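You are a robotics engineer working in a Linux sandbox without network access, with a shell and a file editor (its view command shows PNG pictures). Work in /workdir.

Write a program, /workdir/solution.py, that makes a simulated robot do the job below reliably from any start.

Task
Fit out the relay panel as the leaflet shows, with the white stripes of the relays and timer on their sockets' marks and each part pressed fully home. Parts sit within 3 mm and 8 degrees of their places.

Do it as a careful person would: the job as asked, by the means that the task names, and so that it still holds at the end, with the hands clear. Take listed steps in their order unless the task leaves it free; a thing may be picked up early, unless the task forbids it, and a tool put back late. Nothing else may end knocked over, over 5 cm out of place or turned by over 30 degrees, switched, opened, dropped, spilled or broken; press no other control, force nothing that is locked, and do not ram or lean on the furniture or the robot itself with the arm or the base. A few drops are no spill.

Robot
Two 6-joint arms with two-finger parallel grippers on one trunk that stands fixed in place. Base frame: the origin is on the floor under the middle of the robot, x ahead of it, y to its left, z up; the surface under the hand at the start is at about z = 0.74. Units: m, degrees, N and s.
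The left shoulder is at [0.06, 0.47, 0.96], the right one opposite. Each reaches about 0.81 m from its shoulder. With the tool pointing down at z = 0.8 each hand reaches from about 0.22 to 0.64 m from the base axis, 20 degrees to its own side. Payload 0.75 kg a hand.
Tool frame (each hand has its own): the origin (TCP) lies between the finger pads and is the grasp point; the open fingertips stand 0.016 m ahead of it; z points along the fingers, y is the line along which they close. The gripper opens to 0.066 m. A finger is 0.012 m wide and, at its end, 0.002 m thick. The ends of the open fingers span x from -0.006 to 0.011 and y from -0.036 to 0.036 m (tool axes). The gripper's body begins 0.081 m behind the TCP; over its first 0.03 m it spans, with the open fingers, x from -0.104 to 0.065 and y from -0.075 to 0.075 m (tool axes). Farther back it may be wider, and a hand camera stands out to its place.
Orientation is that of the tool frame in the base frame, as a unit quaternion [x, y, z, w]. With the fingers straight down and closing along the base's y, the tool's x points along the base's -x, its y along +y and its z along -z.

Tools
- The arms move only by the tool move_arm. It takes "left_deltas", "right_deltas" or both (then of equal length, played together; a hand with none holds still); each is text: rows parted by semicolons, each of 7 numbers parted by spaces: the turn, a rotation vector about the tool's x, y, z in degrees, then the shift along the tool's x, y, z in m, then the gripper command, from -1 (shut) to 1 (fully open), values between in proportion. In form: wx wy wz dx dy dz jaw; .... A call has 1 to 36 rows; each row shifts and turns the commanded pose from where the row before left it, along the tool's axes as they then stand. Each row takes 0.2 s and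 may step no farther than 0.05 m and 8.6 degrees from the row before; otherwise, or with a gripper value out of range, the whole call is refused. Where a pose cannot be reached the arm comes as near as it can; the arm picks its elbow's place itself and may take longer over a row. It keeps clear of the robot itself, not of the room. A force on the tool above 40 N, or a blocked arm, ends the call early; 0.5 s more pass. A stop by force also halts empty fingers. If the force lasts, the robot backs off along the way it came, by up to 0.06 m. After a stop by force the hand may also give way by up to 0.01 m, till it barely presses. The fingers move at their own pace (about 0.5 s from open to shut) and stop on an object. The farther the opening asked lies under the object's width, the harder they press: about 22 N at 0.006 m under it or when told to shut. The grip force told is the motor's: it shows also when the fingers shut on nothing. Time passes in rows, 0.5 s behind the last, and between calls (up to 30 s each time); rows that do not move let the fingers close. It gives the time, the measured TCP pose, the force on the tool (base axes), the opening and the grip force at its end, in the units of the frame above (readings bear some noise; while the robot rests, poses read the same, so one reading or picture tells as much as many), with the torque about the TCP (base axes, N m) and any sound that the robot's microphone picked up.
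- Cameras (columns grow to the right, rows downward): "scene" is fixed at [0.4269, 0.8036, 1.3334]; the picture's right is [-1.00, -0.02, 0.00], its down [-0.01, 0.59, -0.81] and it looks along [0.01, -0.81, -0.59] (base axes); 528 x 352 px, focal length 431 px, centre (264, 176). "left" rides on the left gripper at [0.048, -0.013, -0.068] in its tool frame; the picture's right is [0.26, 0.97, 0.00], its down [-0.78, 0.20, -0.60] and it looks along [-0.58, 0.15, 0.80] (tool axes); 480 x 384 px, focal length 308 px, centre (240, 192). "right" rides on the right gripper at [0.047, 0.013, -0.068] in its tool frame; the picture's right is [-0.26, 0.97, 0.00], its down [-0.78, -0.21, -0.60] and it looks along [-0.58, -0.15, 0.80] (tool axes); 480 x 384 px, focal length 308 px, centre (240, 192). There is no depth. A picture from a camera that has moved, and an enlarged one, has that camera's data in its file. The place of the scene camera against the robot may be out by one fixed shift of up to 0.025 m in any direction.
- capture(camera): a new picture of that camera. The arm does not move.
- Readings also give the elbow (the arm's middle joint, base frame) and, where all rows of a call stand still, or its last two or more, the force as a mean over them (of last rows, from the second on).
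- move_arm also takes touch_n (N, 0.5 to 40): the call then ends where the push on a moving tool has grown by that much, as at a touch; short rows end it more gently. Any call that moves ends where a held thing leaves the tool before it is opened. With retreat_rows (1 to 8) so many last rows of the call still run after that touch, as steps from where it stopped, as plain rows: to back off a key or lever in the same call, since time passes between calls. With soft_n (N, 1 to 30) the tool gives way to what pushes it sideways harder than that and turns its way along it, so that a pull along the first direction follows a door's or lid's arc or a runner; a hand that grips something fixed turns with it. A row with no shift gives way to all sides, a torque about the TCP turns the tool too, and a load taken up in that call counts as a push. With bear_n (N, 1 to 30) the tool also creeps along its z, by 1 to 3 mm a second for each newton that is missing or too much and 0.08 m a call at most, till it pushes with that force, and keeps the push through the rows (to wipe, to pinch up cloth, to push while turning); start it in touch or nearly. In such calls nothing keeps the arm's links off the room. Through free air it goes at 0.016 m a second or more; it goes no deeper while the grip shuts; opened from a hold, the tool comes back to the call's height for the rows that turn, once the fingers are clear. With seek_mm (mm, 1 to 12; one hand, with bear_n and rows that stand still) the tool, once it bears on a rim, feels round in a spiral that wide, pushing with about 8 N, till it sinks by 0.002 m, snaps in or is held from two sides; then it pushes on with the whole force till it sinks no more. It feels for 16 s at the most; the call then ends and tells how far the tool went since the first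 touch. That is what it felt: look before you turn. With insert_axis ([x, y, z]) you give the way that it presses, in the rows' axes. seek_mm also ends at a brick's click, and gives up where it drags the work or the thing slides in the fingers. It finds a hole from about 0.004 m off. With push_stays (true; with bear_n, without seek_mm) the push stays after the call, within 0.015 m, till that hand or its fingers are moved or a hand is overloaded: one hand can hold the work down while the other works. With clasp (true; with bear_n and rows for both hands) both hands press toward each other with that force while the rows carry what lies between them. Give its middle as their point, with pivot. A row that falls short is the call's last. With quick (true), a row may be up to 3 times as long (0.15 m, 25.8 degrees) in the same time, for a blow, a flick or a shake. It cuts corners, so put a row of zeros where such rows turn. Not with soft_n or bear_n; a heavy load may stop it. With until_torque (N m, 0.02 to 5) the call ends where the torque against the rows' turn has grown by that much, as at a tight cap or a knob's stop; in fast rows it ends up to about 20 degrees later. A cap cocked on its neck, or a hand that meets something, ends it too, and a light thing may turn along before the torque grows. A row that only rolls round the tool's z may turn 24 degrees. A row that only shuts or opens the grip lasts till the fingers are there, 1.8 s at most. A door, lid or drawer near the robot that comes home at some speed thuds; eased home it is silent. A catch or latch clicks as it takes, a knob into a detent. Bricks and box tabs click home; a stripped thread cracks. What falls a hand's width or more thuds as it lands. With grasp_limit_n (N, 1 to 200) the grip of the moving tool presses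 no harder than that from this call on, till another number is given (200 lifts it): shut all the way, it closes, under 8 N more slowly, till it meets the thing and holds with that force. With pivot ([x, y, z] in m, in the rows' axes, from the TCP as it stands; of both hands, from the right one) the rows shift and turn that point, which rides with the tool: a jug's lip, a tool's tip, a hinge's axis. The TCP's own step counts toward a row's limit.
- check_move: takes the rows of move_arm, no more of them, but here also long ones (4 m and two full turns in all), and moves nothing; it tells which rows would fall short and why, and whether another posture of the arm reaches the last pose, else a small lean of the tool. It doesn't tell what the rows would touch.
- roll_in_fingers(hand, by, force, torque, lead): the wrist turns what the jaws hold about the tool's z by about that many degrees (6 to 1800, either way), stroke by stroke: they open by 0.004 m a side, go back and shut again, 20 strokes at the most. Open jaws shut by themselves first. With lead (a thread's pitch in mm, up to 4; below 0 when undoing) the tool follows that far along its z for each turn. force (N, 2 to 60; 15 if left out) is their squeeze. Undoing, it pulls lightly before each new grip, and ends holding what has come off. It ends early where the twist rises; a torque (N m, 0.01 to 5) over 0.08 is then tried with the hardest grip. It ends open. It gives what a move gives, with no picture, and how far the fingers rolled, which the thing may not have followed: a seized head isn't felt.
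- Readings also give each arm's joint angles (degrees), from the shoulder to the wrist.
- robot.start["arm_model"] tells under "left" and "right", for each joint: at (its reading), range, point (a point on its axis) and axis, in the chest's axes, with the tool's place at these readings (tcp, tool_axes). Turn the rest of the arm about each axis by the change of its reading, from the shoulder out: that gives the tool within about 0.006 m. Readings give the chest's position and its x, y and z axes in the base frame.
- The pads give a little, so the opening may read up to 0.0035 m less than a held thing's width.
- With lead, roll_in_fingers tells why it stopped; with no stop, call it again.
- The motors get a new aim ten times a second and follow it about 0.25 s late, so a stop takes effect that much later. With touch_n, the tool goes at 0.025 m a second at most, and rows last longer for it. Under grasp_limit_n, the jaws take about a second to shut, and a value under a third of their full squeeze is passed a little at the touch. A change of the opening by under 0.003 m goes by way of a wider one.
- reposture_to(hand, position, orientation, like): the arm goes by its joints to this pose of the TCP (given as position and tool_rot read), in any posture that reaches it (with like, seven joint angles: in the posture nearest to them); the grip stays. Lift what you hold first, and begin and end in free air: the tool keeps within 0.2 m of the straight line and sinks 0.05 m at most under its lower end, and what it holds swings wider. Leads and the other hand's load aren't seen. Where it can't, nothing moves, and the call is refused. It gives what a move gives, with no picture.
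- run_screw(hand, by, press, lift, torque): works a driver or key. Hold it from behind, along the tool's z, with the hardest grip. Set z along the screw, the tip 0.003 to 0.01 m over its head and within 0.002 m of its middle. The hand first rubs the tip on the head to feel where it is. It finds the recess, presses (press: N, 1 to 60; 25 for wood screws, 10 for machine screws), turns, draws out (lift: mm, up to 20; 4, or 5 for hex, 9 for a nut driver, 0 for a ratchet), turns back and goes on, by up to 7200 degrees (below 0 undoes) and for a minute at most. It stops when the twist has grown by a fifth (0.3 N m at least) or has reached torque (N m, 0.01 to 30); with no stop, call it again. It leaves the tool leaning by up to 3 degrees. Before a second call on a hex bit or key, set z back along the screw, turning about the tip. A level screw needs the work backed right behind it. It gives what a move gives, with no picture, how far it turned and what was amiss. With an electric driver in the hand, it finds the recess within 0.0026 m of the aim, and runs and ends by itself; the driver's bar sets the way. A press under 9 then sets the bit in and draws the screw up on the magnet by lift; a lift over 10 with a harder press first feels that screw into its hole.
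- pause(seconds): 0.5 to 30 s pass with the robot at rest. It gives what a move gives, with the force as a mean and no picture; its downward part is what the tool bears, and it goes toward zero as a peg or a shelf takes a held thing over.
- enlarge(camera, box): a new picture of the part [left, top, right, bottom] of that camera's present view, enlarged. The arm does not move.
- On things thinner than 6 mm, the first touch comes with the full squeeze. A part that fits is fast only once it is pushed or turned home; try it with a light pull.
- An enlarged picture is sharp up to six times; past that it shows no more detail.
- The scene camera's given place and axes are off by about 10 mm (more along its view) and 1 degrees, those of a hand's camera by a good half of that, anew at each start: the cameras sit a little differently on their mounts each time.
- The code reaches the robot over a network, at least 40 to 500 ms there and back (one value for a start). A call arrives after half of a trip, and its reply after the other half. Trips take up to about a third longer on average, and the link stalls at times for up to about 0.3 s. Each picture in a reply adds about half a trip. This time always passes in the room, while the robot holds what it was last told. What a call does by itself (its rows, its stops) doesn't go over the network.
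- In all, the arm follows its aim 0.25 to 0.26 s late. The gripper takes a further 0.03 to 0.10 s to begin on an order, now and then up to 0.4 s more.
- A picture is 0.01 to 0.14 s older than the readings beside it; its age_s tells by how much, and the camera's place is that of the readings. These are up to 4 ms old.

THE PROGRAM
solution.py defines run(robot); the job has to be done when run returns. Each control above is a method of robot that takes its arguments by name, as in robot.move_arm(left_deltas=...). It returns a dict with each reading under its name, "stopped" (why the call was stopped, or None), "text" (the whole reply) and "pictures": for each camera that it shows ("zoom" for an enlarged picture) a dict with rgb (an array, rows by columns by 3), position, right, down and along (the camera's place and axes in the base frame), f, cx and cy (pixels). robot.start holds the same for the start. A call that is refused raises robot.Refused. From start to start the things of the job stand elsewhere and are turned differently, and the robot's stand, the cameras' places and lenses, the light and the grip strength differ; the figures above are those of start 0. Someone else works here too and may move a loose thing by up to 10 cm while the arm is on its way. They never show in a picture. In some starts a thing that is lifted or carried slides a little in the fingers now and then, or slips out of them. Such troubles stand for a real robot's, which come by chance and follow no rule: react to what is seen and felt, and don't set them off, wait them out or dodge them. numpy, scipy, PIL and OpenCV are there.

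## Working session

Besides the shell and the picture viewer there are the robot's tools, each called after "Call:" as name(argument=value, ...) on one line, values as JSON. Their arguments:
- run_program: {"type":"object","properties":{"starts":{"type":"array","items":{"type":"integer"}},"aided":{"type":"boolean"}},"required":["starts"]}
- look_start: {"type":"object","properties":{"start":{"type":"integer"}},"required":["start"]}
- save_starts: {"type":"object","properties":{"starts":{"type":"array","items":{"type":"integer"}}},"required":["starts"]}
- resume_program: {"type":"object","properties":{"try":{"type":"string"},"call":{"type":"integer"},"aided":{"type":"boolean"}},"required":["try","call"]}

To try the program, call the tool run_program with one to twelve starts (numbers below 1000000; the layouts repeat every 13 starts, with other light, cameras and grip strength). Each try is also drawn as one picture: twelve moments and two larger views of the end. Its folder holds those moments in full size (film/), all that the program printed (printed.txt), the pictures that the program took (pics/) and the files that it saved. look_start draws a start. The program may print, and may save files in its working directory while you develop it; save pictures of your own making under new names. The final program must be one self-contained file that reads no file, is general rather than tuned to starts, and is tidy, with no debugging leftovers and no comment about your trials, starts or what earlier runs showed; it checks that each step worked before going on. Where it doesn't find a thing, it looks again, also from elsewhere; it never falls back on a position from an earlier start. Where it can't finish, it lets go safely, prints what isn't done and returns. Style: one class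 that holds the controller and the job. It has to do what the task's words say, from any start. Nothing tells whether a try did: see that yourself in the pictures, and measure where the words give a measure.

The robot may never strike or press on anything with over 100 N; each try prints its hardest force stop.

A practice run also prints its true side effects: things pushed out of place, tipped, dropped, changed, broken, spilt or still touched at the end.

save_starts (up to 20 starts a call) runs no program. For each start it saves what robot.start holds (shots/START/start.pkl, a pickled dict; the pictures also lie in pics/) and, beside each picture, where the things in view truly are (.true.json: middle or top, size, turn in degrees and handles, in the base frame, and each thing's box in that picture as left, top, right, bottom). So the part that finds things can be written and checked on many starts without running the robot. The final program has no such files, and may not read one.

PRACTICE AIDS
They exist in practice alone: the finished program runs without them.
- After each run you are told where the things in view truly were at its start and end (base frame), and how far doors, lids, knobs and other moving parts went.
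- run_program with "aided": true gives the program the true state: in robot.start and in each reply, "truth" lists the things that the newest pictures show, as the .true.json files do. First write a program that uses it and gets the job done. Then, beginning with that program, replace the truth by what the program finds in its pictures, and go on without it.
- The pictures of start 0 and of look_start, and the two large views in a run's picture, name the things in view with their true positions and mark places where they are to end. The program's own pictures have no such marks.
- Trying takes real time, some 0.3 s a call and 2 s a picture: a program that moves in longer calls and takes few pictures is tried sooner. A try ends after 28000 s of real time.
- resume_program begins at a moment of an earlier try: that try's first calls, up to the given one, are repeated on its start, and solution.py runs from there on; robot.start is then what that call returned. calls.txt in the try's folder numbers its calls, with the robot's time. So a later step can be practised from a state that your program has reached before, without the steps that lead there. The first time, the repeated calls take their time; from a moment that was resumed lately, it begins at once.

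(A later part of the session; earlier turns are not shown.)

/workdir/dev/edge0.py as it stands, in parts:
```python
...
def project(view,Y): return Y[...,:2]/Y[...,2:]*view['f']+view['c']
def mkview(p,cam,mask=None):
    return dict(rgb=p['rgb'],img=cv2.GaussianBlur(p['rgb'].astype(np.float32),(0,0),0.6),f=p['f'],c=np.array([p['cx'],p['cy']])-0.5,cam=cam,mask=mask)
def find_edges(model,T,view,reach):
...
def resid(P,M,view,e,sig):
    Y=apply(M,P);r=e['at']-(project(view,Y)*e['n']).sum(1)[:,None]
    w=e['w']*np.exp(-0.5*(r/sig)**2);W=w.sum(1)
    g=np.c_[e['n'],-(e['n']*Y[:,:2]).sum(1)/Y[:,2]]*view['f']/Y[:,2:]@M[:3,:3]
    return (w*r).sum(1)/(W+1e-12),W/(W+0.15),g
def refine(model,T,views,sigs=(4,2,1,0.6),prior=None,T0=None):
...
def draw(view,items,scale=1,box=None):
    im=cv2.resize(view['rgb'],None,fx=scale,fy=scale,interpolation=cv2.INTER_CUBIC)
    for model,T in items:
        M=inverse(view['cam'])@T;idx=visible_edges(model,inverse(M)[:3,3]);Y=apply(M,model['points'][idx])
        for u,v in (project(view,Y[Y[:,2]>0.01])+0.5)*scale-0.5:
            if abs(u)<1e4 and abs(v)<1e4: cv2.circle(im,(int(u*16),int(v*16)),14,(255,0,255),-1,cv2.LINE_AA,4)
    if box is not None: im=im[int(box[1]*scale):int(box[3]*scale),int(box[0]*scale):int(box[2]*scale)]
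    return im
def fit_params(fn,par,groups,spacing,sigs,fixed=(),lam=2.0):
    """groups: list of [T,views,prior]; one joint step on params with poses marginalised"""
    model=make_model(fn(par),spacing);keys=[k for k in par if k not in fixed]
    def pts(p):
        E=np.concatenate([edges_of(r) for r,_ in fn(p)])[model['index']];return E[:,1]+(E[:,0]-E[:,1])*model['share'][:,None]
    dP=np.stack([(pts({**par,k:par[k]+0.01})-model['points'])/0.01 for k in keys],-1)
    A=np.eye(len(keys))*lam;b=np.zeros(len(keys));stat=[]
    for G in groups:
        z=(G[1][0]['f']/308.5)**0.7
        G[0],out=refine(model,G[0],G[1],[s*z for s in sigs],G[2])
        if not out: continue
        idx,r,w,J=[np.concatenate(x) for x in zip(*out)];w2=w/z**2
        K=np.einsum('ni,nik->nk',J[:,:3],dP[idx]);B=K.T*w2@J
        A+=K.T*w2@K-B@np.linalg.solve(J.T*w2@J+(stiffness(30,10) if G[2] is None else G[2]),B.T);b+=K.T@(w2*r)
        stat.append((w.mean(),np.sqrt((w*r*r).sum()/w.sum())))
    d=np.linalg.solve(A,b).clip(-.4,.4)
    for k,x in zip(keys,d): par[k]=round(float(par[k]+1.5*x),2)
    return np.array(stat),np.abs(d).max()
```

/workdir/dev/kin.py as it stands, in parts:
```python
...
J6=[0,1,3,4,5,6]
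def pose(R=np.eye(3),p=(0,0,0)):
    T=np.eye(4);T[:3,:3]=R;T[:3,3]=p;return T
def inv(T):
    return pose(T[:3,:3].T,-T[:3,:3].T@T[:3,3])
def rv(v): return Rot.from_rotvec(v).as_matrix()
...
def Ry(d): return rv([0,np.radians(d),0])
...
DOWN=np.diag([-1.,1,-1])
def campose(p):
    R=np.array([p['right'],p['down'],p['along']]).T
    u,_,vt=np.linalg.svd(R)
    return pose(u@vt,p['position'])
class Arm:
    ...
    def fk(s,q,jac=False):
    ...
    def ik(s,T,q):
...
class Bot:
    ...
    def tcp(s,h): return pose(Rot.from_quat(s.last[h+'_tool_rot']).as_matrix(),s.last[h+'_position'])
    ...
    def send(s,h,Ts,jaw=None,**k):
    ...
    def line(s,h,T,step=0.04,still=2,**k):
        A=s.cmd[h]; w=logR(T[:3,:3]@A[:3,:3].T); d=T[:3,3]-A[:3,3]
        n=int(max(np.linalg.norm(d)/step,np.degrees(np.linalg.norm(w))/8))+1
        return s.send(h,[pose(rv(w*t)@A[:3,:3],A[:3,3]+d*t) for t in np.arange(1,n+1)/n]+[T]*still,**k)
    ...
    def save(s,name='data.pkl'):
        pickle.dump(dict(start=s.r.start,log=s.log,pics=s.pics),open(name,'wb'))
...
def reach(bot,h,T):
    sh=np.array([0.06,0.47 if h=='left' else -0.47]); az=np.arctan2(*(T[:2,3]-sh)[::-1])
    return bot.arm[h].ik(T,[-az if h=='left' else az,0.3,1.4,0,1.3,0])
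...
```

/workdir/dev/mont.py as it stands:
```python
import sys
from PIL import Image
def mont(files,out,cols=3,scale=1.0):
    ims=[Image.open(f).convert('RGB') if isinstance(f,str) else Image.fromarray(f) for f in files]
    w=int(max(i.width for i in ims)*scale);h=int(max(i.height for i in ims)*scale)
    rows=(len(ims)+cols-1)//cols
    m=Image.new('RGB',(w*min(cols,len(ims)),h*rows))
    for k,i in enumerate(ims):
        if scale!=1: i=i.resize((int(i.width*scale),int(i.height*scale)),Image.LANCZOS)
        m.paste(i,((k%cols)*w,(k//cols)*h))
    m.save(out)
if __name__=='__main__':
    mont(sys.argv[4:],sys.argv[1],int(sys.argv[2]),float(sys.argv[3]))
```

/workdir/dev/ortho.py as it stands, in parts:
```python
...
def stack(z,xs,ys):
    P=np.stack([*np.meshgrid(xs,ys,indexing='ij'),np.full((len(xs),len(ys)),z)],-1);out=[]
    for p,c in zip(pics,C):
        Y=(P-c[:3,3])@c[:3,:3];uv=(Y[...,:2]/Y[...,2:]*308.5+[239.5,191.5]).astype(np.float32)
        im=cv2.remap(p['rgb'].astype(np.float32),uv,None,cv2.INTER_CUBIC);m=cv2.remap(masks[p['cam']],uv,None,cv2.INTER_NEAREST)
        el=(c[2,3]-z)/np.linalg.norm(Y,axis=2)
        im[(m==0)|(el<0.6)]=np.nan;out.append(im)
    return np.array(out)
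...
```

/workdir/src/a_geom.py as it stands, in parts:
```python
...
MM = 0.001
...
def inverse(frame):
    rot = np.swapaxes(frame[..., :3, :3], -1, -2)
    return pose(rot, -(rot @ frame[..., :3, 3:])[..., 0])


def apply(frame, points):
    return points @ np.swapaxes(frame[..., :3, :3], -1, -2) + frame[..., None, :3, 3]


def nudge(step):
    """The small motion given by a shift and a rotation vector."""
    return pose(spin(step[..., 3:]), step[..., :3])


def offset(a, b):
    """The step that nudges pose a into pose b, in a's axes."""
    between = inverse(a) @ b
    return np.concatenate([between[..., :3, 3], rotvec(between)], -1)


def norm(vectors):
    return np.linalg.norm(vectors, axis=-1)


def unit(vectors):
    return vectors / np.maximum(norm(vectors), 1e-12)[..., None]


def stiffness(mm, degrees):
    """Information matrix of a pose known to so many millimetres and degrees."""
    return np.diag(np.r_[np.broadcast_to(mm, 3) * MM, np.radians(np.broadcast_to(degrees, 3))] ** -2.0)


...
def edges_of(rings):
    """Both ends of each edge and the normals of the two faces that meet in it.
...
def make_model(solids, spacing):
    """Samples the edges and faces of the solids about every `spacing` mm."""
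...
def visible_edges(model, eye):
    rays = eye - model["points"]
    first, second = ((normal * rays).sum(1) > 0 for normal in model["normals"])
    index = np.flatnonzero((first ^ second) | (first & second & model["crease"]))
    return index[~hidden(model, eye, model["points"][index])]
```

```bash
cd /workdir; python3 - <<'E'
import sys; sys.path.insert(0,'dev')
from kin import *
from mont import mont
np.set_printoptions(precision=2,suppress=True,linewidth=170,sign=' ',floatmode='fixed')
D=pickle.load(open('runs/009_start4/data.pkl','rb'));a=Arm(D['start'],'left')
q0=None
for l in D['log'][-61:]:
    r=l['r'];qm=np.radians(r['left_joint angles'])[J6];qc=a.ik(l['cmd'],qm)[0]
    if q0 is None:q0=qc
    print(np.degrees(qc-q0)[[0,1,4]],np.degrees(qm).round(1).tolist(),(r['left_position']-l['cmd'][:3,3])*1e3,r['left_wrist_force'])
mont([p['rgb'] for p in D['pics'] if p['tag']=='carve'][::3]+[p['rgb'] for p in D['pics'] if p['tag']=='fing'][:1],'view/b.png',4,0.8)
E
```

```text
[ 0.00  0.00  0.00] [35.1, 34.1, 61.2, 0.0, 59.6, 19.9] [-0.59  1.04 -8.23] [2.2, -2.0, 2.5]
[ 2.00  0.00  0.00] [37.2, 34.0, 61.3, 0.0, 59.6, 20.0] [-1.09  0.11 -8.23] [-0.7, 0.6, 1.6]
[ 2.05  0.00  0.00] [37.2, 34.0, 61.3, 0.0, 59.5, 20.0] [-0.77  0.53 -8.33] [-2.2, 1.8, 1.1]
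[ 2.10 -0.00 -0.00] [37.2, 34.1, 61.3, 0.0, 59.5, 20.0] [-0.45  0.95 -8.53] [-2.1, 0.8, 1.3]
[ 2.15 -0.00 -0.00] [37.2, 34.1, 61.3, 0.0, 59.5, 20.0] [-0.04  1.37 -8.73] [2.8, -1.3, 2.7]
[ 2.20 -0.00 -0.00] [37.2, 34.1, 61.3, 0.0, 59.5, 20.0] [-0.12  1.88 -8.83] [0.7, -0.7, 1.7]
[ 2.25 -0.00 -0.00] [37.2, 34.1, 61.3, 0.0, 59.5, 20.0] [ 0.20  2.20 -9.03] [0.2, 0.6, 0.6]
[ 2.30 -0.00 -0.00] [37.4, 34.1, 61.4, 0.0, 59.5, 20.2] [-0.88  1.22 -9.53] [3.4, -2.1, 2.1]
[ 2.35 -0.00 -0.00] [37.4, 34.1, 61.4, 0.0, 59.5, 20.2] [-0.56  1.74 -9.83] [2.5, -1.8, 1.9]
[ 2.40 -0.00 -0.00] [37.5, 34.1, 61.4, 0.0, 59.4, 20.3] [ -0.54   1.85 -10.03] [1.6, -0.4, 1.4]
[ 2.45 -0.00 -0.00] [37.5, 34.1, 61.4, 0.0, 59.4, 20.3] [ -0.62   1.77 -10.03] [1.4, -1.7, 0.6]
[ 2.50 -0.00 -0.00] [37.5, 34.1, 61.5, -0.1, 59.4, 20.4] [ -0.50   1.89 -10.23] [1.5, -0.6, 0.8]
[ 2.55 -0.00 -0.00] [37.6, 34.1, 61.5, -0.1, 59.4, 20.4] [ -0.38   2.10 -10.53] [0.2, 0.3, 1.5]
[ 2.60 -0.00 -0.00] [37.7, 34.1, 61.5, -0.1, 59.4, 20.5] [ -0.46   2.12 -10.63] [1.5, 0.2, 1.1]
[ 2.65 -0.00 -0.00] [37.7, 34.1, 61.5, 0.0, 59.4, 20.1] [ -0.53   1.83 -10.53] [-1.8, 1.9, 0.0]
[ 2.70 -0.00 -0.00] [37.7, 34.1, 61.5, 0.0, 59.4, 20.1] [ -0.31   2.25 -10.63] [-2.3, 1.0, -0.8]
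[ 2.75 -0.00 -0.00] [37.7, 34.1, 61.5, 0.0, 59.4, 20.1] [ -0.39   2.26 -10.63] [-2.8, 2.6, -0.1]
[ 2.80 -0.00 -0.00] [37.7, 34.1, 61.5, 0.1, 59.4, 20.1] [ -0.07   2.58 -10.73] [-2.9, 1.6, -0.7]
[ 2.85 -0.00 -0.00] [37.8, 34.1, 61.5, 0.1, 59.4, 20.1] [ -0.34   2.39 -10.73] [-2.7, 1.7, -0.6]
[ 2.90 -0.00 -0.00] [37.9, 34.2, 61.5, 0.1, 59.4, 20.2] [ -0.22   2.20 -10.93] [-1.6, 1.6, 0.2]
[ 2.95 -0.00 -0.00] [37.9, 34.2, 61.5, 0.1, 59.4, 20.2] [  0.01   2.62 -11.03] [-1.3, 2.2, -1.2]
[ 2.95  2.00  0.00] [38.1, 35.5, 61.6, -0.3, 59.4, 20.5] [-0.92  2.12 -4.51] [0.8, -1.0, 2.5]
[ 2.95  2.05  0.00] [38.1, 35.5, 61.6, -0.3, 59.3, 20.5] [-1.02  2.12 -4.38] [0.9, -0.3, 3.0]
[ 2.95  2.10  0.00] [38.1, 35.6, 61.6, -0.3, 59.2, 20.5] [-1.01  1.91 -4.95] [1.3, 0.8, 2.5]
[ 2.95  2.15  0.00] [38.1, 35.6, 61.7, -0.3, 59.1, 20.5] [-0.91  1.71 -4.93] [0.8, -1.7, 2.4]
[ 2.95  2.20  0.00] [38.1, 35.6, 61.8, -0.3, 59.0, 20.5] [-0.90  1.71 -4.90] [1.5, -1.7, 2.3]
[ 2.95  2.25  0.00] [38.1, 35.7, 61.9, -0.3, 58.9, 20.5] [-1.20  1.80 -5.08] [1.4, -0.5, 2.0]
[ 2.95  2.30 -0.00] [38.1, 36.0, 61.9, -0.4, 59.1, 20.5] [-1.49  2.30 -8.95] [-5.6, 3.9, -2.2]
[ 2.95  2.35 -0.00] [38.1, 36.1, 61.9, -0.4, 59.1, 20.5] [-1.49  2.29 -8.83] [-2.1, 2.8, -0.3]
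[ 2.95  2.40 -0.00] [38.1, 36.1, 61.9, -0.4, 59.1, 20.5] [-1.48  2.29 -8.30] [-3.2, 2.1, -0.5]
[ 2.95  2.45 -0.00] [38.1, 36.1, 61.9, -0.4, 59.1, 20.5] [-1.27  2.28 -7.97] [-1.2, 0.2, 1.0]
[ 2.95  2.50 -0.00] [38.1, 36.4, 61.8, -0.3, 59.5, 20.5] [-2.47  2.27 -9.95] [-5.4, 5.1, -0.2]
[ 2.95  2.55 -0.00] [38.1, 36.4, 61.7, -0.3, 59.5, 20.5] [-2.36  2.27 -9.32] [-4.1, 4.0, -0.3]
[ 2.95  2.60 -0.00] [38.1, 36.4, 61.7, -0.2, 59.5, 20.5] [-2.35  2.16 -8.90] [-3.0, 3.0, 0.3]
[ 2.95  2.65  0.00] [38.1, 36.4, 61.7, -0.2, 59.5, 20.5] [-2.24  2.06 -8.37] [-2.6, 0.9, 1.0]
[ 2.95  2.70  0.00] [38.1, 36.4, 61.7, -0.2, 59.5, 20.5] [-2.23  1.95 -8.05] [-2.3, 1.4, 0.7]
[ 2.95  2.75  0.00] [38.1, 36.5, 61.7, -0.2, 59.3, 20.5] [-1.62  1.94 -7.42] [-1.8, 2.0, 0.5]
[ 2.95  2.80  0.00] [38.1, 36.5, 61.7, -0.2, 59.3, 20.5] [-1.61  1.93 -7.10] [-2.2, 1.1, 0.9]
[ 2.95  2.85  0.00] [38.1, 36.5, 61.7, -0.2, 59.3, 20.5] [-1.60  1.93 -6.77] [-0.8, 1.3, 1.9]
[ 2.95  2.90 -0.00] [38.1, 36.9, 61.7, -0.3, 59.5, 20.5] [ -2.29   2.72 -10.64] [-6.1, 5.9, 0.1]
[ 2.95  2.95 -0.00] [38.1, 36.9, 61.7, -0.3, 59.5, 20.5] [ -2.18   2.71 -10.02] [-4.9, 4.8, -0.1]
[ 2.95  2.95  2.00] [38.1, 36.9, 61.7, -0.3, 61.1, 20.4] [-1.22  1.62 -9.57] [-1.4, 1.6, -0.3]
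[ 2.95  2.95  2.05] [38.1, 36.9, 61.7, -0.3, 61.3, 20.3] [-1.49  1.82 -9.41] [-0.1, -0.3, 1.4]
[ 2.95  2.95  2.10] [38.1, 36.9, 61.7, -0.3, 61.3, 20.3] [-1.36  1.82 -9.55] [0.0, -0.4, 0.2]
[ 2.95  2.95  2.15] [38.1, 36.9, 61.7, -0.3, 61.3, 20.3] [-1.23  1.72 -9.68] [-0.8, 0.6, 1.4]
[ 2.95  2.95  2.20] [38.1, 36.9, 61.7, -0.3, 61.3, 20.3] [-1.11  1.62 -9.72] [0.7, 0.1, 1.8]
[ 2.95  2.95  2.25] [38.1, 37.0, 61.6, -0.1, 62.0, 20.3] [ -2.88   2.01 -10.06] [-5.7, 4.4, -1.2]
[ 2.95  2.95  2.30] [38.1, 37.0, 61.5, -0.1, 62.0, 20.3] [-2.65  1.91 -9.90] [-5.1, 3.2, -0.6]
[ 2.95  2.95  2.35] [38.1, 37.0, 61.5, -0.1, 62.0, 20.3] [-2.42  1.71 -9.83] [-4.2, 3.7, -0.9]
[ 2.95  2.95  2.40] [38.1, 37.0, 61.5, 0.0, 62.0, 20.2] [-2.10  1.91 -9.87] [-0.8, 1.3, 0.2]
[ 2.95  2.95  2.45] [38.1, 37.0, 61.5, 0.0, 62.0, 20.2] [-1.97  1.81 -9.91] [-1.8, 1.0, -0.5]
[ 2.95  2.95  2.50] [38.1, 37.0, 61.5, 0.0, 62.0, 20.2] [-1.84  1.71 -9.95] [2.2, -2.3, 2.4]
[ 2.95  2.95  2.55] [38.1, 37.0, 61.5, 0.0, 62.0, 20.2] [ -1.81   1.71 -10.09] [3.2, -2.3, 0.7]
[ 2.95  2.95  2.60] [38.1, 37.0, 61.6, 0.0, 61.9, 20.2] [ -1.68   1.61 -10.62] [4.0, -2.7, 1.8]
[ 2.95  2.95  2.65] [38.1, 37.0, 61.6, 0.0, 61.9, 20.2] [ -1.66   1.61 -10.76] [2.8, -2.2, 1.3]
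[ 2.95  2.95  2.70] [38.1, 37.0, 61.7, -0.3, 62.1, 20.2] [ -1.53   2.71 -10.90] [-0.1, 0.2, 0.2]
[ 2.95  2.95  2.75] [38.1, 37.0, 61.7, -0.2, 62.1, 20.2] [ -1.40   2.61 -10.94] [0.0, 0.6, -0.4]
[ 2.95  2.95  2.80] [38.1, 37.1, 61.7, -0.2, 62.1, 20.2] [ -1.37   2.61 -10.98] [-0.4, 0.4, 1.1]
[ 2.95  2.95  2.85] [38.1, 37.1, 61.7, -0.2, 62.1, 20.2] [ -1.64   2.70 -11.52] [-2.0, 1.3, -0.3]
[ 2.95  2.95  2.90] [38.1, 37.1, 61.7, -0.2, 62.2, 20.2] [ -1.51   2.60 -11.46] [-2.7, 1.5, 0.8]
[ 2.95  2.95  2.95] [38.1, 37.1, 61.8, -0.2, 62.2, 20.2] [ -1.59   2.60 -11.80] [3.3, -2.8, 1.9]
```

View /workdir/view/b.png

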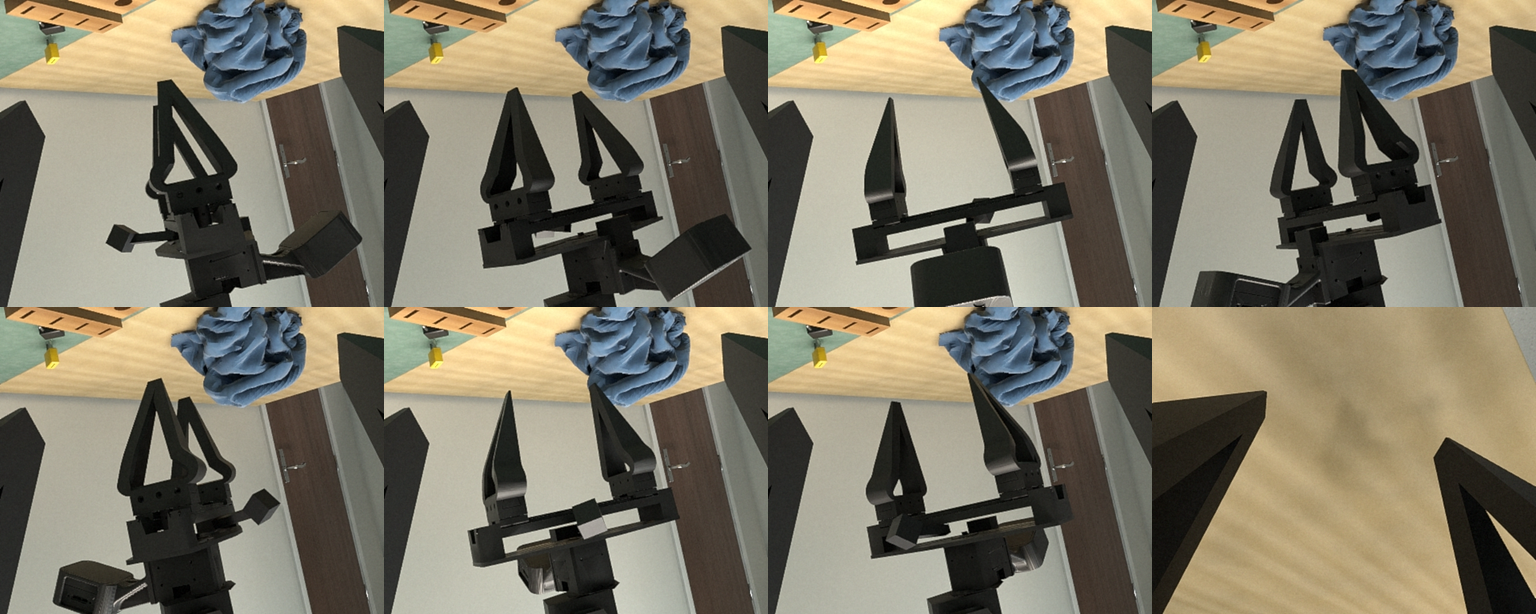

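```bash
cd /workdir
cat > dev/carve.py <<'E'
import os; os.environ['OPENBLAS_NUM_THREADS']='1'
import sys; sys.path.insert(0,'dev')
from kin import *
import cv2
from PIL import Image
from scipy.optimize import minimize
np.set_printoptions(precision=2,suppress=True,linewidth=170)
D=pickle.load(open('runs/009_start4/data.pkl','rb'))
arm={h:Arm(D['start'],h) for h in('left','right')}
cam={h:inv(arm[h].T0)@campose(D['start']['pictures'][h]) for h in arm}
off=dict(left=[.75,.47,.14,-2.52,-.37,-5.4],right=[-.32,.17,.15,1.71,-1.1,-.08]);dc=pose(rv(np.radians([.52,.65,-1.34])),np.array([1.58,-1.16,-2.43])/1e3)
V=[]
for p in D['pics']:
    if p['tag']!='carve': continue
    r=p['read'];q=arm['right'].ik(campose(p)@inv(cam['right']),np.radians(r['right_joint angles'])[J6])[0]
    C=arm['right'].fk(q+np.radians(off['right']))@cam['right']@dc
    q=arm['left'].ik(pose(Rot.from_quat(r['left_tool_rot']).as_matrix(),r['left_position']),np.radians(r['left_joint angles'])[J6])[0]
    g=p['rgb'].astype(int);m=((g.max(2)<0.62*np.median(g[150:200,70:110,1]))&(np.abs(g[...,0]-g[...,1])<9)&(np.abs(g[...,2]-g[...,1])<13)).astype(np.uint8)
    V.append((inv(C)@arm['left'].fk(q+np.radians(off['left'])),cv2.morphologyEx(m,cv2.MORPH_CLOSE,np.ones((3,3))),p))
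def carve(G,x,allow=1):
    miss=np.zeros(len(G),int);G=G.astype(np.float32)
    for M,m,p in V:
        Y=G@M[:3,:3].T+M[:3,3]+x;uv=np.floor(Y[:,:2]/Y[:,2:]*p['f']+[p['cx'],p['cy']]).astype(int)
        ins=(uv>=0).all(1)&(uv<[480,384]).all(1)
        miss[ins]+=m[uv[ins,1],uv[ins,0]]==0;k=miss<=allow;G=G[k];miss=miss[k]
    return G
G=np.stack(np.meshgrid(np.arange(-40,41,1.5),np.arange(-64,65,1.5),np.arange(-60,25,1.5)),-1).reshape(-1,3)/1e3
best=max((len(carve(G,np.array([a,0,0])/1e3)),a) for a in np.arange(-5,5.1,.5));print(best)
G=np.stack(np.meshgrid(np.arange(-120,81,1,np.float32),np.arange(-85,86,1,np.float32),np.arange(-170,25,1,np.float32)),-1).reshape(-1,3)/1e3
P=np.concatenate([carve(g,np.array([best[1],0,0])/1e3,2) for g in np.array_split(G,20)]);P=np.round(P*1e3).astype(int)
for z in list(range(20,-4,-2))+list(range(-5,-165,-6)):
    s=P[P[:,2]==z]
    for sg in(1,-1):
        t=s[s[:,1]*sg>28] if z>-80 else s
        if len(t): print(z,t[:,:2].min(0),t[:,:2].max(0),end='  ')
    print()
ims=[]
for a in(0,1):
    im=np.full((200,220,3),255,np.uint8);im[P[:,2]+170,P[:,a]+120]=90;im=cv2.resize(im,None,fx=3,fy=3,interpolation=0);im[1::30,::2]=(255,0,0);im[::2,1::30]=(255,0,0);im[511]=(0,0,255);im[:,361]=(0,0,255);ims.append(im)
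Image.fromarray(np.hstack(ims)).save('view/a.png')
s=P[(P[:,0]>36)];print('cam',s.min(0),s.max(0));s=P[(P[:,0]<-55)];print('d405',s.min(0),s.max(0))
E
time python3 dev/carve.py
```

```text
(17026, np.float64(0.0))
20 [ 0 33] [ 8 35]  20 [ -1 -36] [  7 -33]  
18 [-2 33] [ 8 37]  18 [ -2 -36] [  8 -33]  
16 [-2 33] [ 9 39]  16 [ -3 -38] [  9 -33]  
14 [-3 34] [10 40]  14 [ -4 -39] [  9 -33]  
12 [-4 34] [10 41]  12 [ -5 -40] [ 10 -33]  
10 [-6 33] [11 42]  10 [ -5 -41] [ 11 -33]  
8 [-7 34] [11 43]  8 [ -6 -42] [ 11 -33]  
6 [-8 34] [12 43]  6 [ -7 -43] [ 12 -33]  
4 [-9 34] [13 45]  4 [ -8 -44] [ 12 -33]  
2 [-10  34] [13 45]  2 [ -9 -45] [ 13 -33]  
0 [-11  34] [14 46]  0 [-10 -46] [ 13 -33]  
-2 [-12  34] [15 47]  -2 [-10 -47] [ 14 -33]  
-5 [-13  35] [15 48]  -5 [-13 -49] [ 14 -33]  
-11 [-16  35] [17 50]  -11 [-15 -51] [ 16 -35]  
-17 [-18  35] [19 54]  -17 [-17 -54] [ 17 -36]  
-23 [-21  36] [20 56]  -23 [-20 -56] [ 19 -36]  
-29 [-23  36] [21 58]  -29 [-22 -59] [ 20 -37]  
-35 [-26  37] [24 60]  -35 [-24 -61] [ 24 -37]  
-41 [-29  37] [31 60]  -41 [-26 -61] [ 28 -38]  
-47 [-29  39] [29 60]  -47 [-27 -60] [ 27 -39]  
-53 [-24  37] [24 65]  -53 [-23 -64] [ 22 -36]  
-59 [-23  38] [23 65]  -59 [-22 -63] [ 22 -36]  
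-65 [-23  38] [24 65]  -65 [-22 -63] [ 22 -36]  
-71 [-26  29] [46 80]  -71 [-33 -79] [ 54 -29]  
-77 [-26  29] [47 79]  -77 [-27 -78] [ 55 -29]  
-83 [-40 -79] [45 80]  -83 [-40 -79] [45 80]  
-89 [-39 -79] [22 80]  -89 [-39 -79] [22 80]  
-95 [-106  -26] [19 28]  -95 [-106  -26] [19 28]  
-101 [-120  -29] [13 81]  -101 [-120  -29] [13 81]  
-107 [-119  -30] [13 29]  -107 [-119  -30] [13 29]  
-113 [-120  -32] [13 30]  -113 [-120  -32] [13 30]  
-119 [-120  -31] [13 68]  -119 [-120  -31] [13 68]  
-125 [-120  -23] [19 85]  -125 [-120  -23] [19 85]  
-131 [-120  -30] [15 75]  -131 [-120  -30] [15 75]  
-137 [-120  -85] [14 84]  -137 [-120  -85] [14 84]  
-143 [-120  -85] [75 85]  -143 [-120  -85] [75 85]  
-149 [-120  -85] [80 67]  -149 [-120  -85] [80 67]  
-155 [-120  -85] [80 85]  -155 [-120  -85] [80 85]  
-161 [-120  -85] [80 85]  -161 [-120  -85] [80 85]  
cam [  37  -85 -170] [ 80  85 -67]
d405 [-120  -85 -170] [-56  85 -90]
real	0m8.374s
user	0m7.976s
sys	0m0.340s
```

View /workdir/view/a.png

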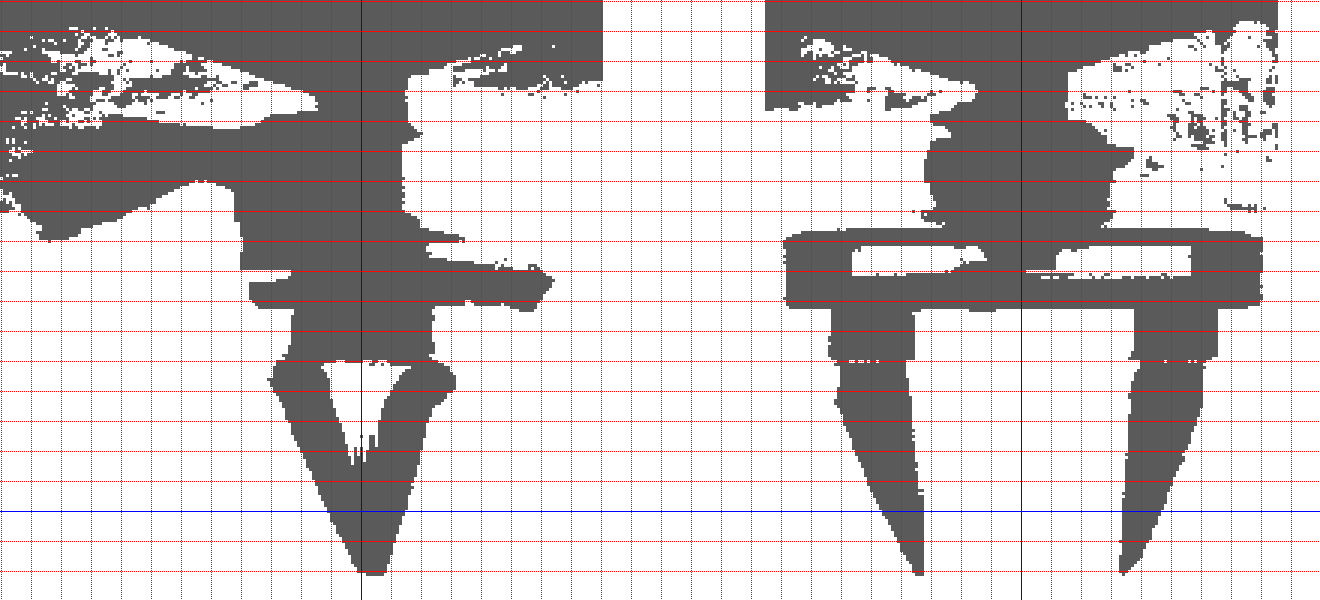

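```bash
cd /workdir
cat > dev/fitfinger.py <<'E'
exec(open('/workdir/dev/edge0.py').read())
sys.path.insert(0,'dev');import kin
def fingers(p,op):
    out=[]
    for s in(1,-1):
        rings=np.array([[(x,s*(op/2+y),z) for x,y in((b,d),(a,d),(a,c),(b,c))][::s] for a,b,c,d,z in((p['xc'],p['xd'],p['yi'],p['yo'],-28),(p['xa'],p['xb'],p['y0'],p['t'],p['zt']))])*MM
        out.append((rings,'black'))
    return out
par=dict(xa=0,xb=8,y0=0,t=2,zt=16,xc=-20.3,xd=19.3,yi=3.1,yo=23.5)
def C(p):
    return kin.campose(p)
groups=[]
for s in range(13):
    d=pickle.load(open(f'shots/{s}/start.pkl','rb'))
    for h in('left','right'):
        c=inverse(kin.Arm(d,h).T0)@C(d['pictures'][h]);groups.append([np.eye(4),[mkview(d['pictures'][h],c)],stiffness(6,.05)])
def coarse(m,v):
    # darkness match over shifts
    g=cv2.GaussianBlur(v['rgb'].max(2).astype(np.float32),(0,0),2).clip(50,90)
    idx=visible_edges(m,v['cam'][:3,3]);r=v['cam'][:3,3]-m['points'][idx];a,b=[n[idx] for n in m['normals']];k=((a*r).sum(1)>0)^((b*r).sum(1)>0);k&=m['points'][idx,2]>-.015
    P=m['points'][idx][k];o=unit(np.cross(m['tangents'][idx][k],r[k]));o*=np.sign((o*(a+b)[k]).sum(1))[:,None]*.0012
    S=np.stack(np.meshgrid(*[np.arange(-12,12.1,1)*MM]*3),-1).reshape(-1,3);f=lambda Q:cv2.remap(g,project(v,apply(inverse(v['cam']),Q[None]+S[:,None])).astype(np.float32),None,1,borderMode=1).mean(1)
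    return pose(at=S[np.argmax(f(P+o)-f(P-o))])
m=make_model(fingers(par,66),1)
for G in groups: G[0]=coarse(m,G[1][0])
for it in range(14):
    st,d=fit_params(lambda p:fingers(p,66),par,groups,1,(4,) if it<4 else (2,) if it<8 else (1,),fixed=('y0','zt','xb'),lam=3)
    if it<10:
        for G in groups:G[0]=pose(at=G[0][:3,3])
print(st.mean(0),par)
m=make_model(fingers(par,66),1)
O=np.array([offset(np.eye(4),refine(m,G[0],G[1],(2,1,.6,.6),stiffness(6,.6),np.eye(4))[0])*([1e3]*3+[57.3]*3) for G in groups]);print(O[:12],O.mean(0),O.std(0))
ims=[]
for run in('008_start6','009_start4'):
    D=pickle.load(open(f'runs/{run}/data.pkl','rb'))
    for p in D['pics']:
        if p['tag']!='fing':continue
        h=p['cam'];c=inverse(kin.Arm(D['start'],h).T0)@C(D['start']['pictures'][h]);op=p['read'][h+'_opening']*1e3;m=make_model(fingers(par,op),1);v=mkview(p,c)
        if op>65: T0=coarse(m,v)
        T=refine(m,T0,[v],(3,2,1,.6,.6),stiffness(6,.6),np.eye(4))[0];print(h,op,offset(np.eye(4),T)*([1e3]*3+[57.3]*3));ims.append(draw(v,[(m,T)],1.2))
Image.fromarray(np.hstack(ims[-6::2])).save('view/a.png')
E
time python3 dev/fitfinger.py
```

```text
[0.62 0.61] {'xa': -2.94, 'xb': 8, 'y0': 0, 't': -0.31, 'zt': 16, 'xc': -20.02, 'xd': 15.5, 'yi': 5.0, 'yo': 24.71}
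[[-1.07  5.67  8.9   0.3   0.99 -0.13]
 [-3.12 -1.52 -2.65 -1.1   0.29 -0.29]
 [-6.12  0.85  6.87  0.39  0.64  0.25]
 [ 2.64 -1.99  5.23 -0.43 -0.59 -0.49]
 [-4.51 -3.49 -6.16  1.06  0.24  0.64]
 [ 2.1   2.96  3.81 -0.31 -0.31 -0.41]
 [-1.85 -1.44 13.23 -0.15  0.12  0.23]
 [ 2.5   2.6  -2.93 -0.34 -0.41 -0.8 ]
 [ 3.28  3.74 -4.54 -0.4   0.57  0.33]
 [-0.34 -2.91 -1.43 -0.91 -0.25 -0.17]
 [ 6.18 -6.42  2.61  0.69  0.24 -0.04]
 [12.21 -1.07 -1.43  0.11 -0.73 -0.56]] [ 2.16 -0.21  0.39 -0.01 -0.03 -0.06] [4.81 3.68 6.13 0.6  0.43 0.35]
left 66.0 [ 1.08  1.91 -1.75 -1.05  0.05 -0.14]
left 50.0 [ 1.49  2.24 -2.54 -0.07  0.58  0.47]
left 33.0 [ 2.32  0.88 -4.23  1.26  1.23  0.49]
left 20.0 [ 2.71  1.04 -4.75  1.36  1.63  0.97]
left 12.0 [ 3.07  1.12 -5.35  0.9   1.73  1.21]
left 0.0 [ 1.95  2.41 -5.06 -0.39  0.92  0.99]
right 66.0 [ 7.69  3.72 -5.17 -0.75 -0.2  -0.36]
right 50.0 [ 7.72  3.75 -5.26 -0.8   0.11 -0.38]
right 33.0 [ 7.66  3.73 -4.94 -1.    0.68 -0.47]
right 20.0 [ 7.66  3.87 -5.35 -0.65  0.65 -0.01]
right 12.0 [ 7.62  3.9  -5.39 -0.55  0.78  0.2 ]
right 0.0 [ 7.02  2.63 -5.62  0.04  0.5  -0.99]
left 66.0 [ 4.24  3.84 -7.67 -1.66  0.99  0.11]
left 49.9 [ 4.5   3.84 -7.96 -0.63  1.36  0.55]
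left 33.0 [ 5.03  2.43 -8.96  0.9   1.98  0.59]
left 20.0 [ 5.62  2.64 -9.76  1.81  2.2   1.89]
left 12.0 [ 5.53  2.53 -9.6   0.53  2.46  0.55]
left 0.0 [ 4.93  3.47 -9.72  0.23  1.88  1.95]
real	0m11.171s
user	0m9.616s
sys	0m1.532s
```

View /workdir/view/a.png

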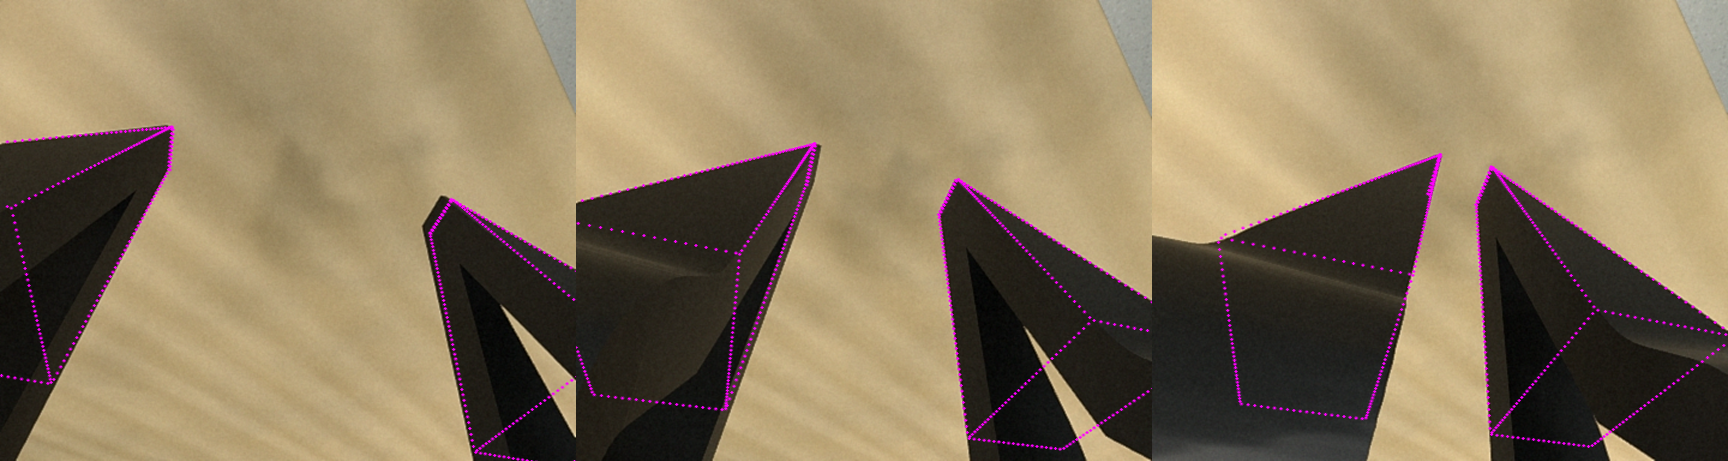

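```bash
cd /workdir; cat > dev/fitfinger2.py <<'E'
s=open('/workdir/dev/fitfinger.py').read();exec(s[:s.index('m=make_model(fingers(par,66),1)')])
par.update(y0=-1,t=1.5,xa=-1)
def fm(p,op):
    m=make_model(fingers(p,op),0.7);k=m['points'][:,2]>-.022
    for n in('points','tangents','crease','index','share'):m[n]=m[n][k]
    m['crease'][:]=False;m['normals']=[n[k] for n in m['normals']];return m
GS=[]
for run,h in(('008_start6','left'),('008_start6','right'),('009_start4','left')):
    D=pickle.load(open(f'runs/{run}/data.pkl','rb'));c=inverse(kin.Arm(D['start'],h).T0)@C(D['start']['pictures'][h])
    vs=[(p['read'][h+'_opening']*1e3,mkview(p,c)) for p in D['pics'] if p['tag'] in('fing','fingz') and p['cam']==h][:-2]
    GS.append([coarse(fm(par,66),vs[0][1]),vs])
for G in groups: GS.append([coarse(fm(par,66),G[1][0]),[(66.,G[1][0])]])
keys=[k for k in par if k not in('zt','xb')];pr=stiffness(6,.5)
for it in range(45):
    sig=max(0.8,6*0.9**it);A=np.eye(len(keys))*1;b=np.zeros(len(keys));M={};back=[];st=[]
    for G in GS:
        rs=[]
        for op,v in G[1]:
            if op not in M:
                m=fm(par,op)
                def pts(p):
                    E=np.concatenate([edges_of(r) for r,_ in fingers(p,op)])[m['index']];return E[:,1]+(E[:,0]-E[:,1])*m['share'][:,None]
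                M[op]=m,np.stack([(pts({**par,k:par[k]+0.01})-m['points'])/0.01 for k in keys],-1)
            m,dP=M[op];z=v['f']/308.5;e=find_edges(m,G[0],v,2.5*sig*z)
            if not e: continue
            P=m['points'][e['idx']];r,w,g=resid(P,inverse(v['cam'])@G[0],v,e,sig*z);rs.append((r,w/z**2*.3,np.c_[g,np.cross(P,g)],np.einsum('ni,nik->nk',g,dP[e['idx']])))
        r,w,J,K=[np.concatenate(x) for x in zip(*rs)];Hi=np.linalg.inv(J.T*w@J+pr);B=K.T*w@J;gj=J.T@(w*r)-pr@offset(np.eye(4),G[0])
        A+=K.T*w@K-B@Hi@B.T;b+=K.T@(w*r)-B@Hi@gj;back.append((Hi,B,gj));st.append(np.sqrt((w*r*r).sum()/w.sum()))
    d=np.linalg.solve(A,b)
    for k,x in zip(keys,d):par[k]=round(float(par[k]+x),3)
    for G,(Hi,B,gj) in zip(GS,back):G[0]=G[0]@nudge(Hi@(gj-B.T@d))
print(par,np.array(st))
O=np.array([offset(np.eye(4),G[0])*([1e3]*3+[57.3]*3) for G in GS]);print(O[[0,15,1,16,2,11]],O[3:].mean(0),O[3:].std(0))
Image.fromarray(np.hstack([draw(v,[(fm(par,op),GS[2][0])],1.2) for op,v in [GS[2][1][i] for i in(0,5,9)]])).save('view/a.png')
E
time python3 dev/fitfinger2.py
```

```text
{'xa': -1.955, 'xb': 8, 'y0': -0.067, 't': 1.743, 'zt': 16, 'xc': -17.828, 'xd': 16.696, 'yi': 4.334, 'yo': 21.199} [0.23 0.21 0.28 0.2  0.19 0.27 0.28 0.3  0.22 0.25 0.24 0.26 0.27 0.24 0.18 0.19 0.24 0.25 0.17 0.6  0.23 0.22 0.3  0.28 0.2  0.24 0.29 0.3  0.22]
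[[ 0.02  1.89  0.41 -0.29 -0.1   0.18]
 [ 0.07  1.92  0.29 -0.18 -0.09  0.22]
 [ 7.    3.85 -4.4  -0.52  0.02 -0.22]
 [ 7.02  3.85 -4.4  -0.47  0.05 -0.16]
 [ 2.66  3.49 -3.96 -0.89  0.67  0.02]
 [ 2.69  3.65 -3.98 -0.56  0.54  0.29]] [ 1.35 -0.02  1.46 -0.03 -0.05 -0.  ] [4.82 3.47 5.5  0.33 0.32 0.4 ]
real	0m15.939s
user	0m14.690s
sys	0m1.705s
```

View /workdir/view/a.png

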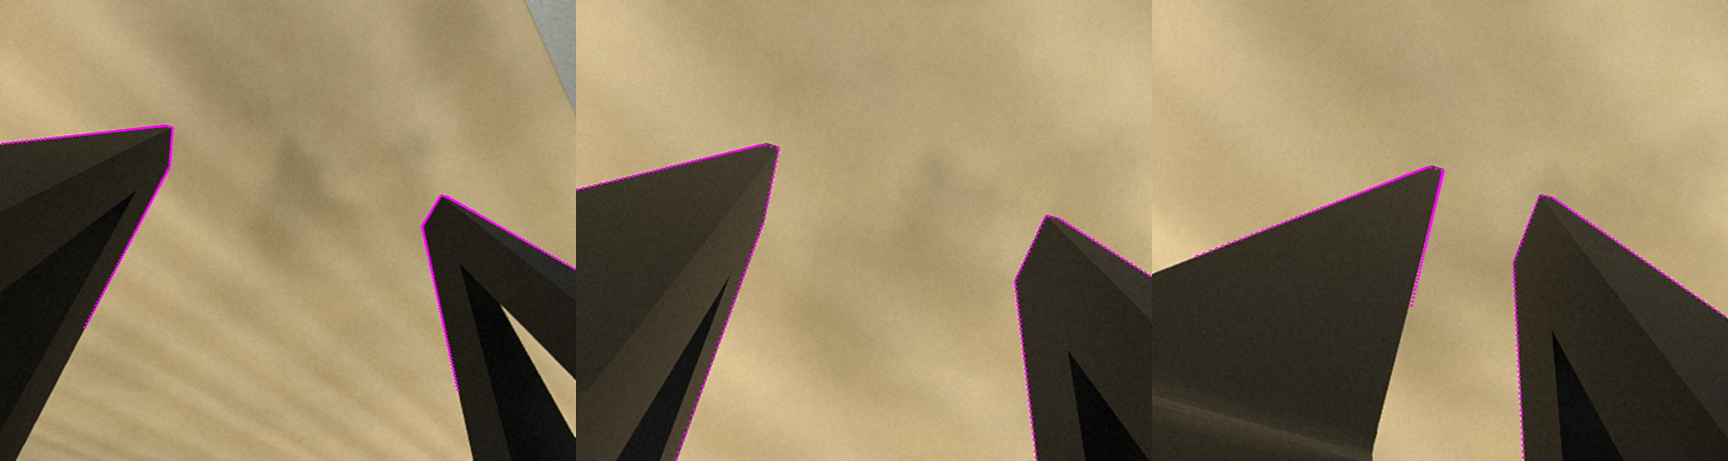

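```bash
cd /workdir
cat > solution.py <<'E'
import sys; sys.path.insert(0,'/workdir/dev')
from kin import *
np.set_printoptions(precision=2,suppress=True,linewidth=170)
def run(robot):
    b=Bot(robot);log=open('log.txt','w')
    def P(*a): print(*a,file=log,flush=True)
    def rep(h,q):
        T=b.arm[h].fk(q)
        b.last=robot.reposture_to(hand=h,position=T[:3,3].tolist(),orientation=Rot.from_matrix(T[:3,:3]).as_quat().tolist(),like=np.insert(np.degrees(q),2,0).tolist())
        b.cmd[h]=T
    rep('right',np.radians([0,-30,110,0,90,0]))
    h='left';rng=np.random.default_rng(0);a=b.arm[h]
    def at(R,p): return pose(R,p)
    for R,c in((Ry(-35)@DOWN,[.55,.08,.87]),(DOWN,[.42,.15,.87])):
        rep(h,reach(b,h,pose(R,c))[0]);cp=np.array(c)
        for mode in('int','app','dither'):
            P(mode)
            for k in range(3):
                W=c+rng.uniform(-.004,.004,3);out=[]
                for it in range(6):
                    e=W-b.tcp(h)[:3,3];cp=cp+e*(1 if it<3 or mode=='int' else .7)
                    if mode=='int': path=[cp]*2
                    elif mode=='app': path=[cp+[-.008,-.002,.022]]*2+[cp+[0,0,.018],cp+[0,0,.010],cp+[0,0,.003],cp,cp,cp]
                    if mode=='dither':
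                        q=a.ik(pose(R,cp),b.q(h))[0];band=np.radians([.2,.7,.45,.2,.3,.3])*[1,-1,1,1,1,1]
                        b.send(h,[a.fk(q+band*s) for s in(2.4,2.4,-2,-2,1.6,1.6,-1.3,-1.3,1,1,-.8,-.8,0,0)])
                    else: b.send(h,[pose(R,p) for p in path])
                    out.append(np.linalg.norm((b.tcp(h)[:3,3]-W)[:2])*1e3)
                p0=b.tcp(h)[:3,3];b.send(h,[pose(R,cp-[0,0,z]) for z in(.002,.004,.006,.006)]);cp=cp-[0,0,.006]
                P(np.array(out),(p0-W)*1e3,'then down',(b.tcp(h)[:3,3]-p0)*1e3)
                if mode!='int': cp=cp+[0,0,.006]
    R=DOWN;c=np.array([.40,.47,.78]);rep(h,reach(b,h,pose(R,c+[0,0,.1]))[0]);b.line(h,pose(R,c),jaw=-1,still=4)
    for i in range(16):
        c=c-[0,0,.004];r=b.send(h,[pose(R,c)]*4);qm=a.ik(b.tcp(h),b.q(h))[0];qc=a.ik(b.cmd[h],qm)[0];J=a.fk(qm,True)[1]
        P((b.tcp(h)[:3,3]-c)*1e3,r['left_position'][2],r.get('left_mean force'),np.degrees(qm-qc),J.T@np.r_[r['left_wrist_force'],r['left_ft_torque']],r['stopped'])
        if r['stopped'] or abs(r['left_wrist_force'][2])>24:break
    b.line(h,pose(R,[.4,.47,.79]))
    r=b.line(h,pose(R,[.4,.47,.72]),step=.004,touch_n=10);P(r['text'])
    for i in range(2):
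        r=robot.move_arm(left_deltas='0 0 0 0 0 %f -1; 0 0 0 0 0 0 -1'%(-.02*i));P(r['left_position'],r['left_tool_rot'],r['left_wrist_force'])
    r=robot.move_arm(left_deltas='; '.join(['0 0 0 0 0 0 -1']*25),bear_n=15);P(r['text'])
    for i in range(2):
        r=robot.move_arm(left_deltas='0 0 0 0 0 %f -1; 0 0 0 0 0 0 -1'%(-.03*i));P(r['left_position'],r['left_tool_rot'],r['left_wrist_force'])
E
```

```text
(no output)
```

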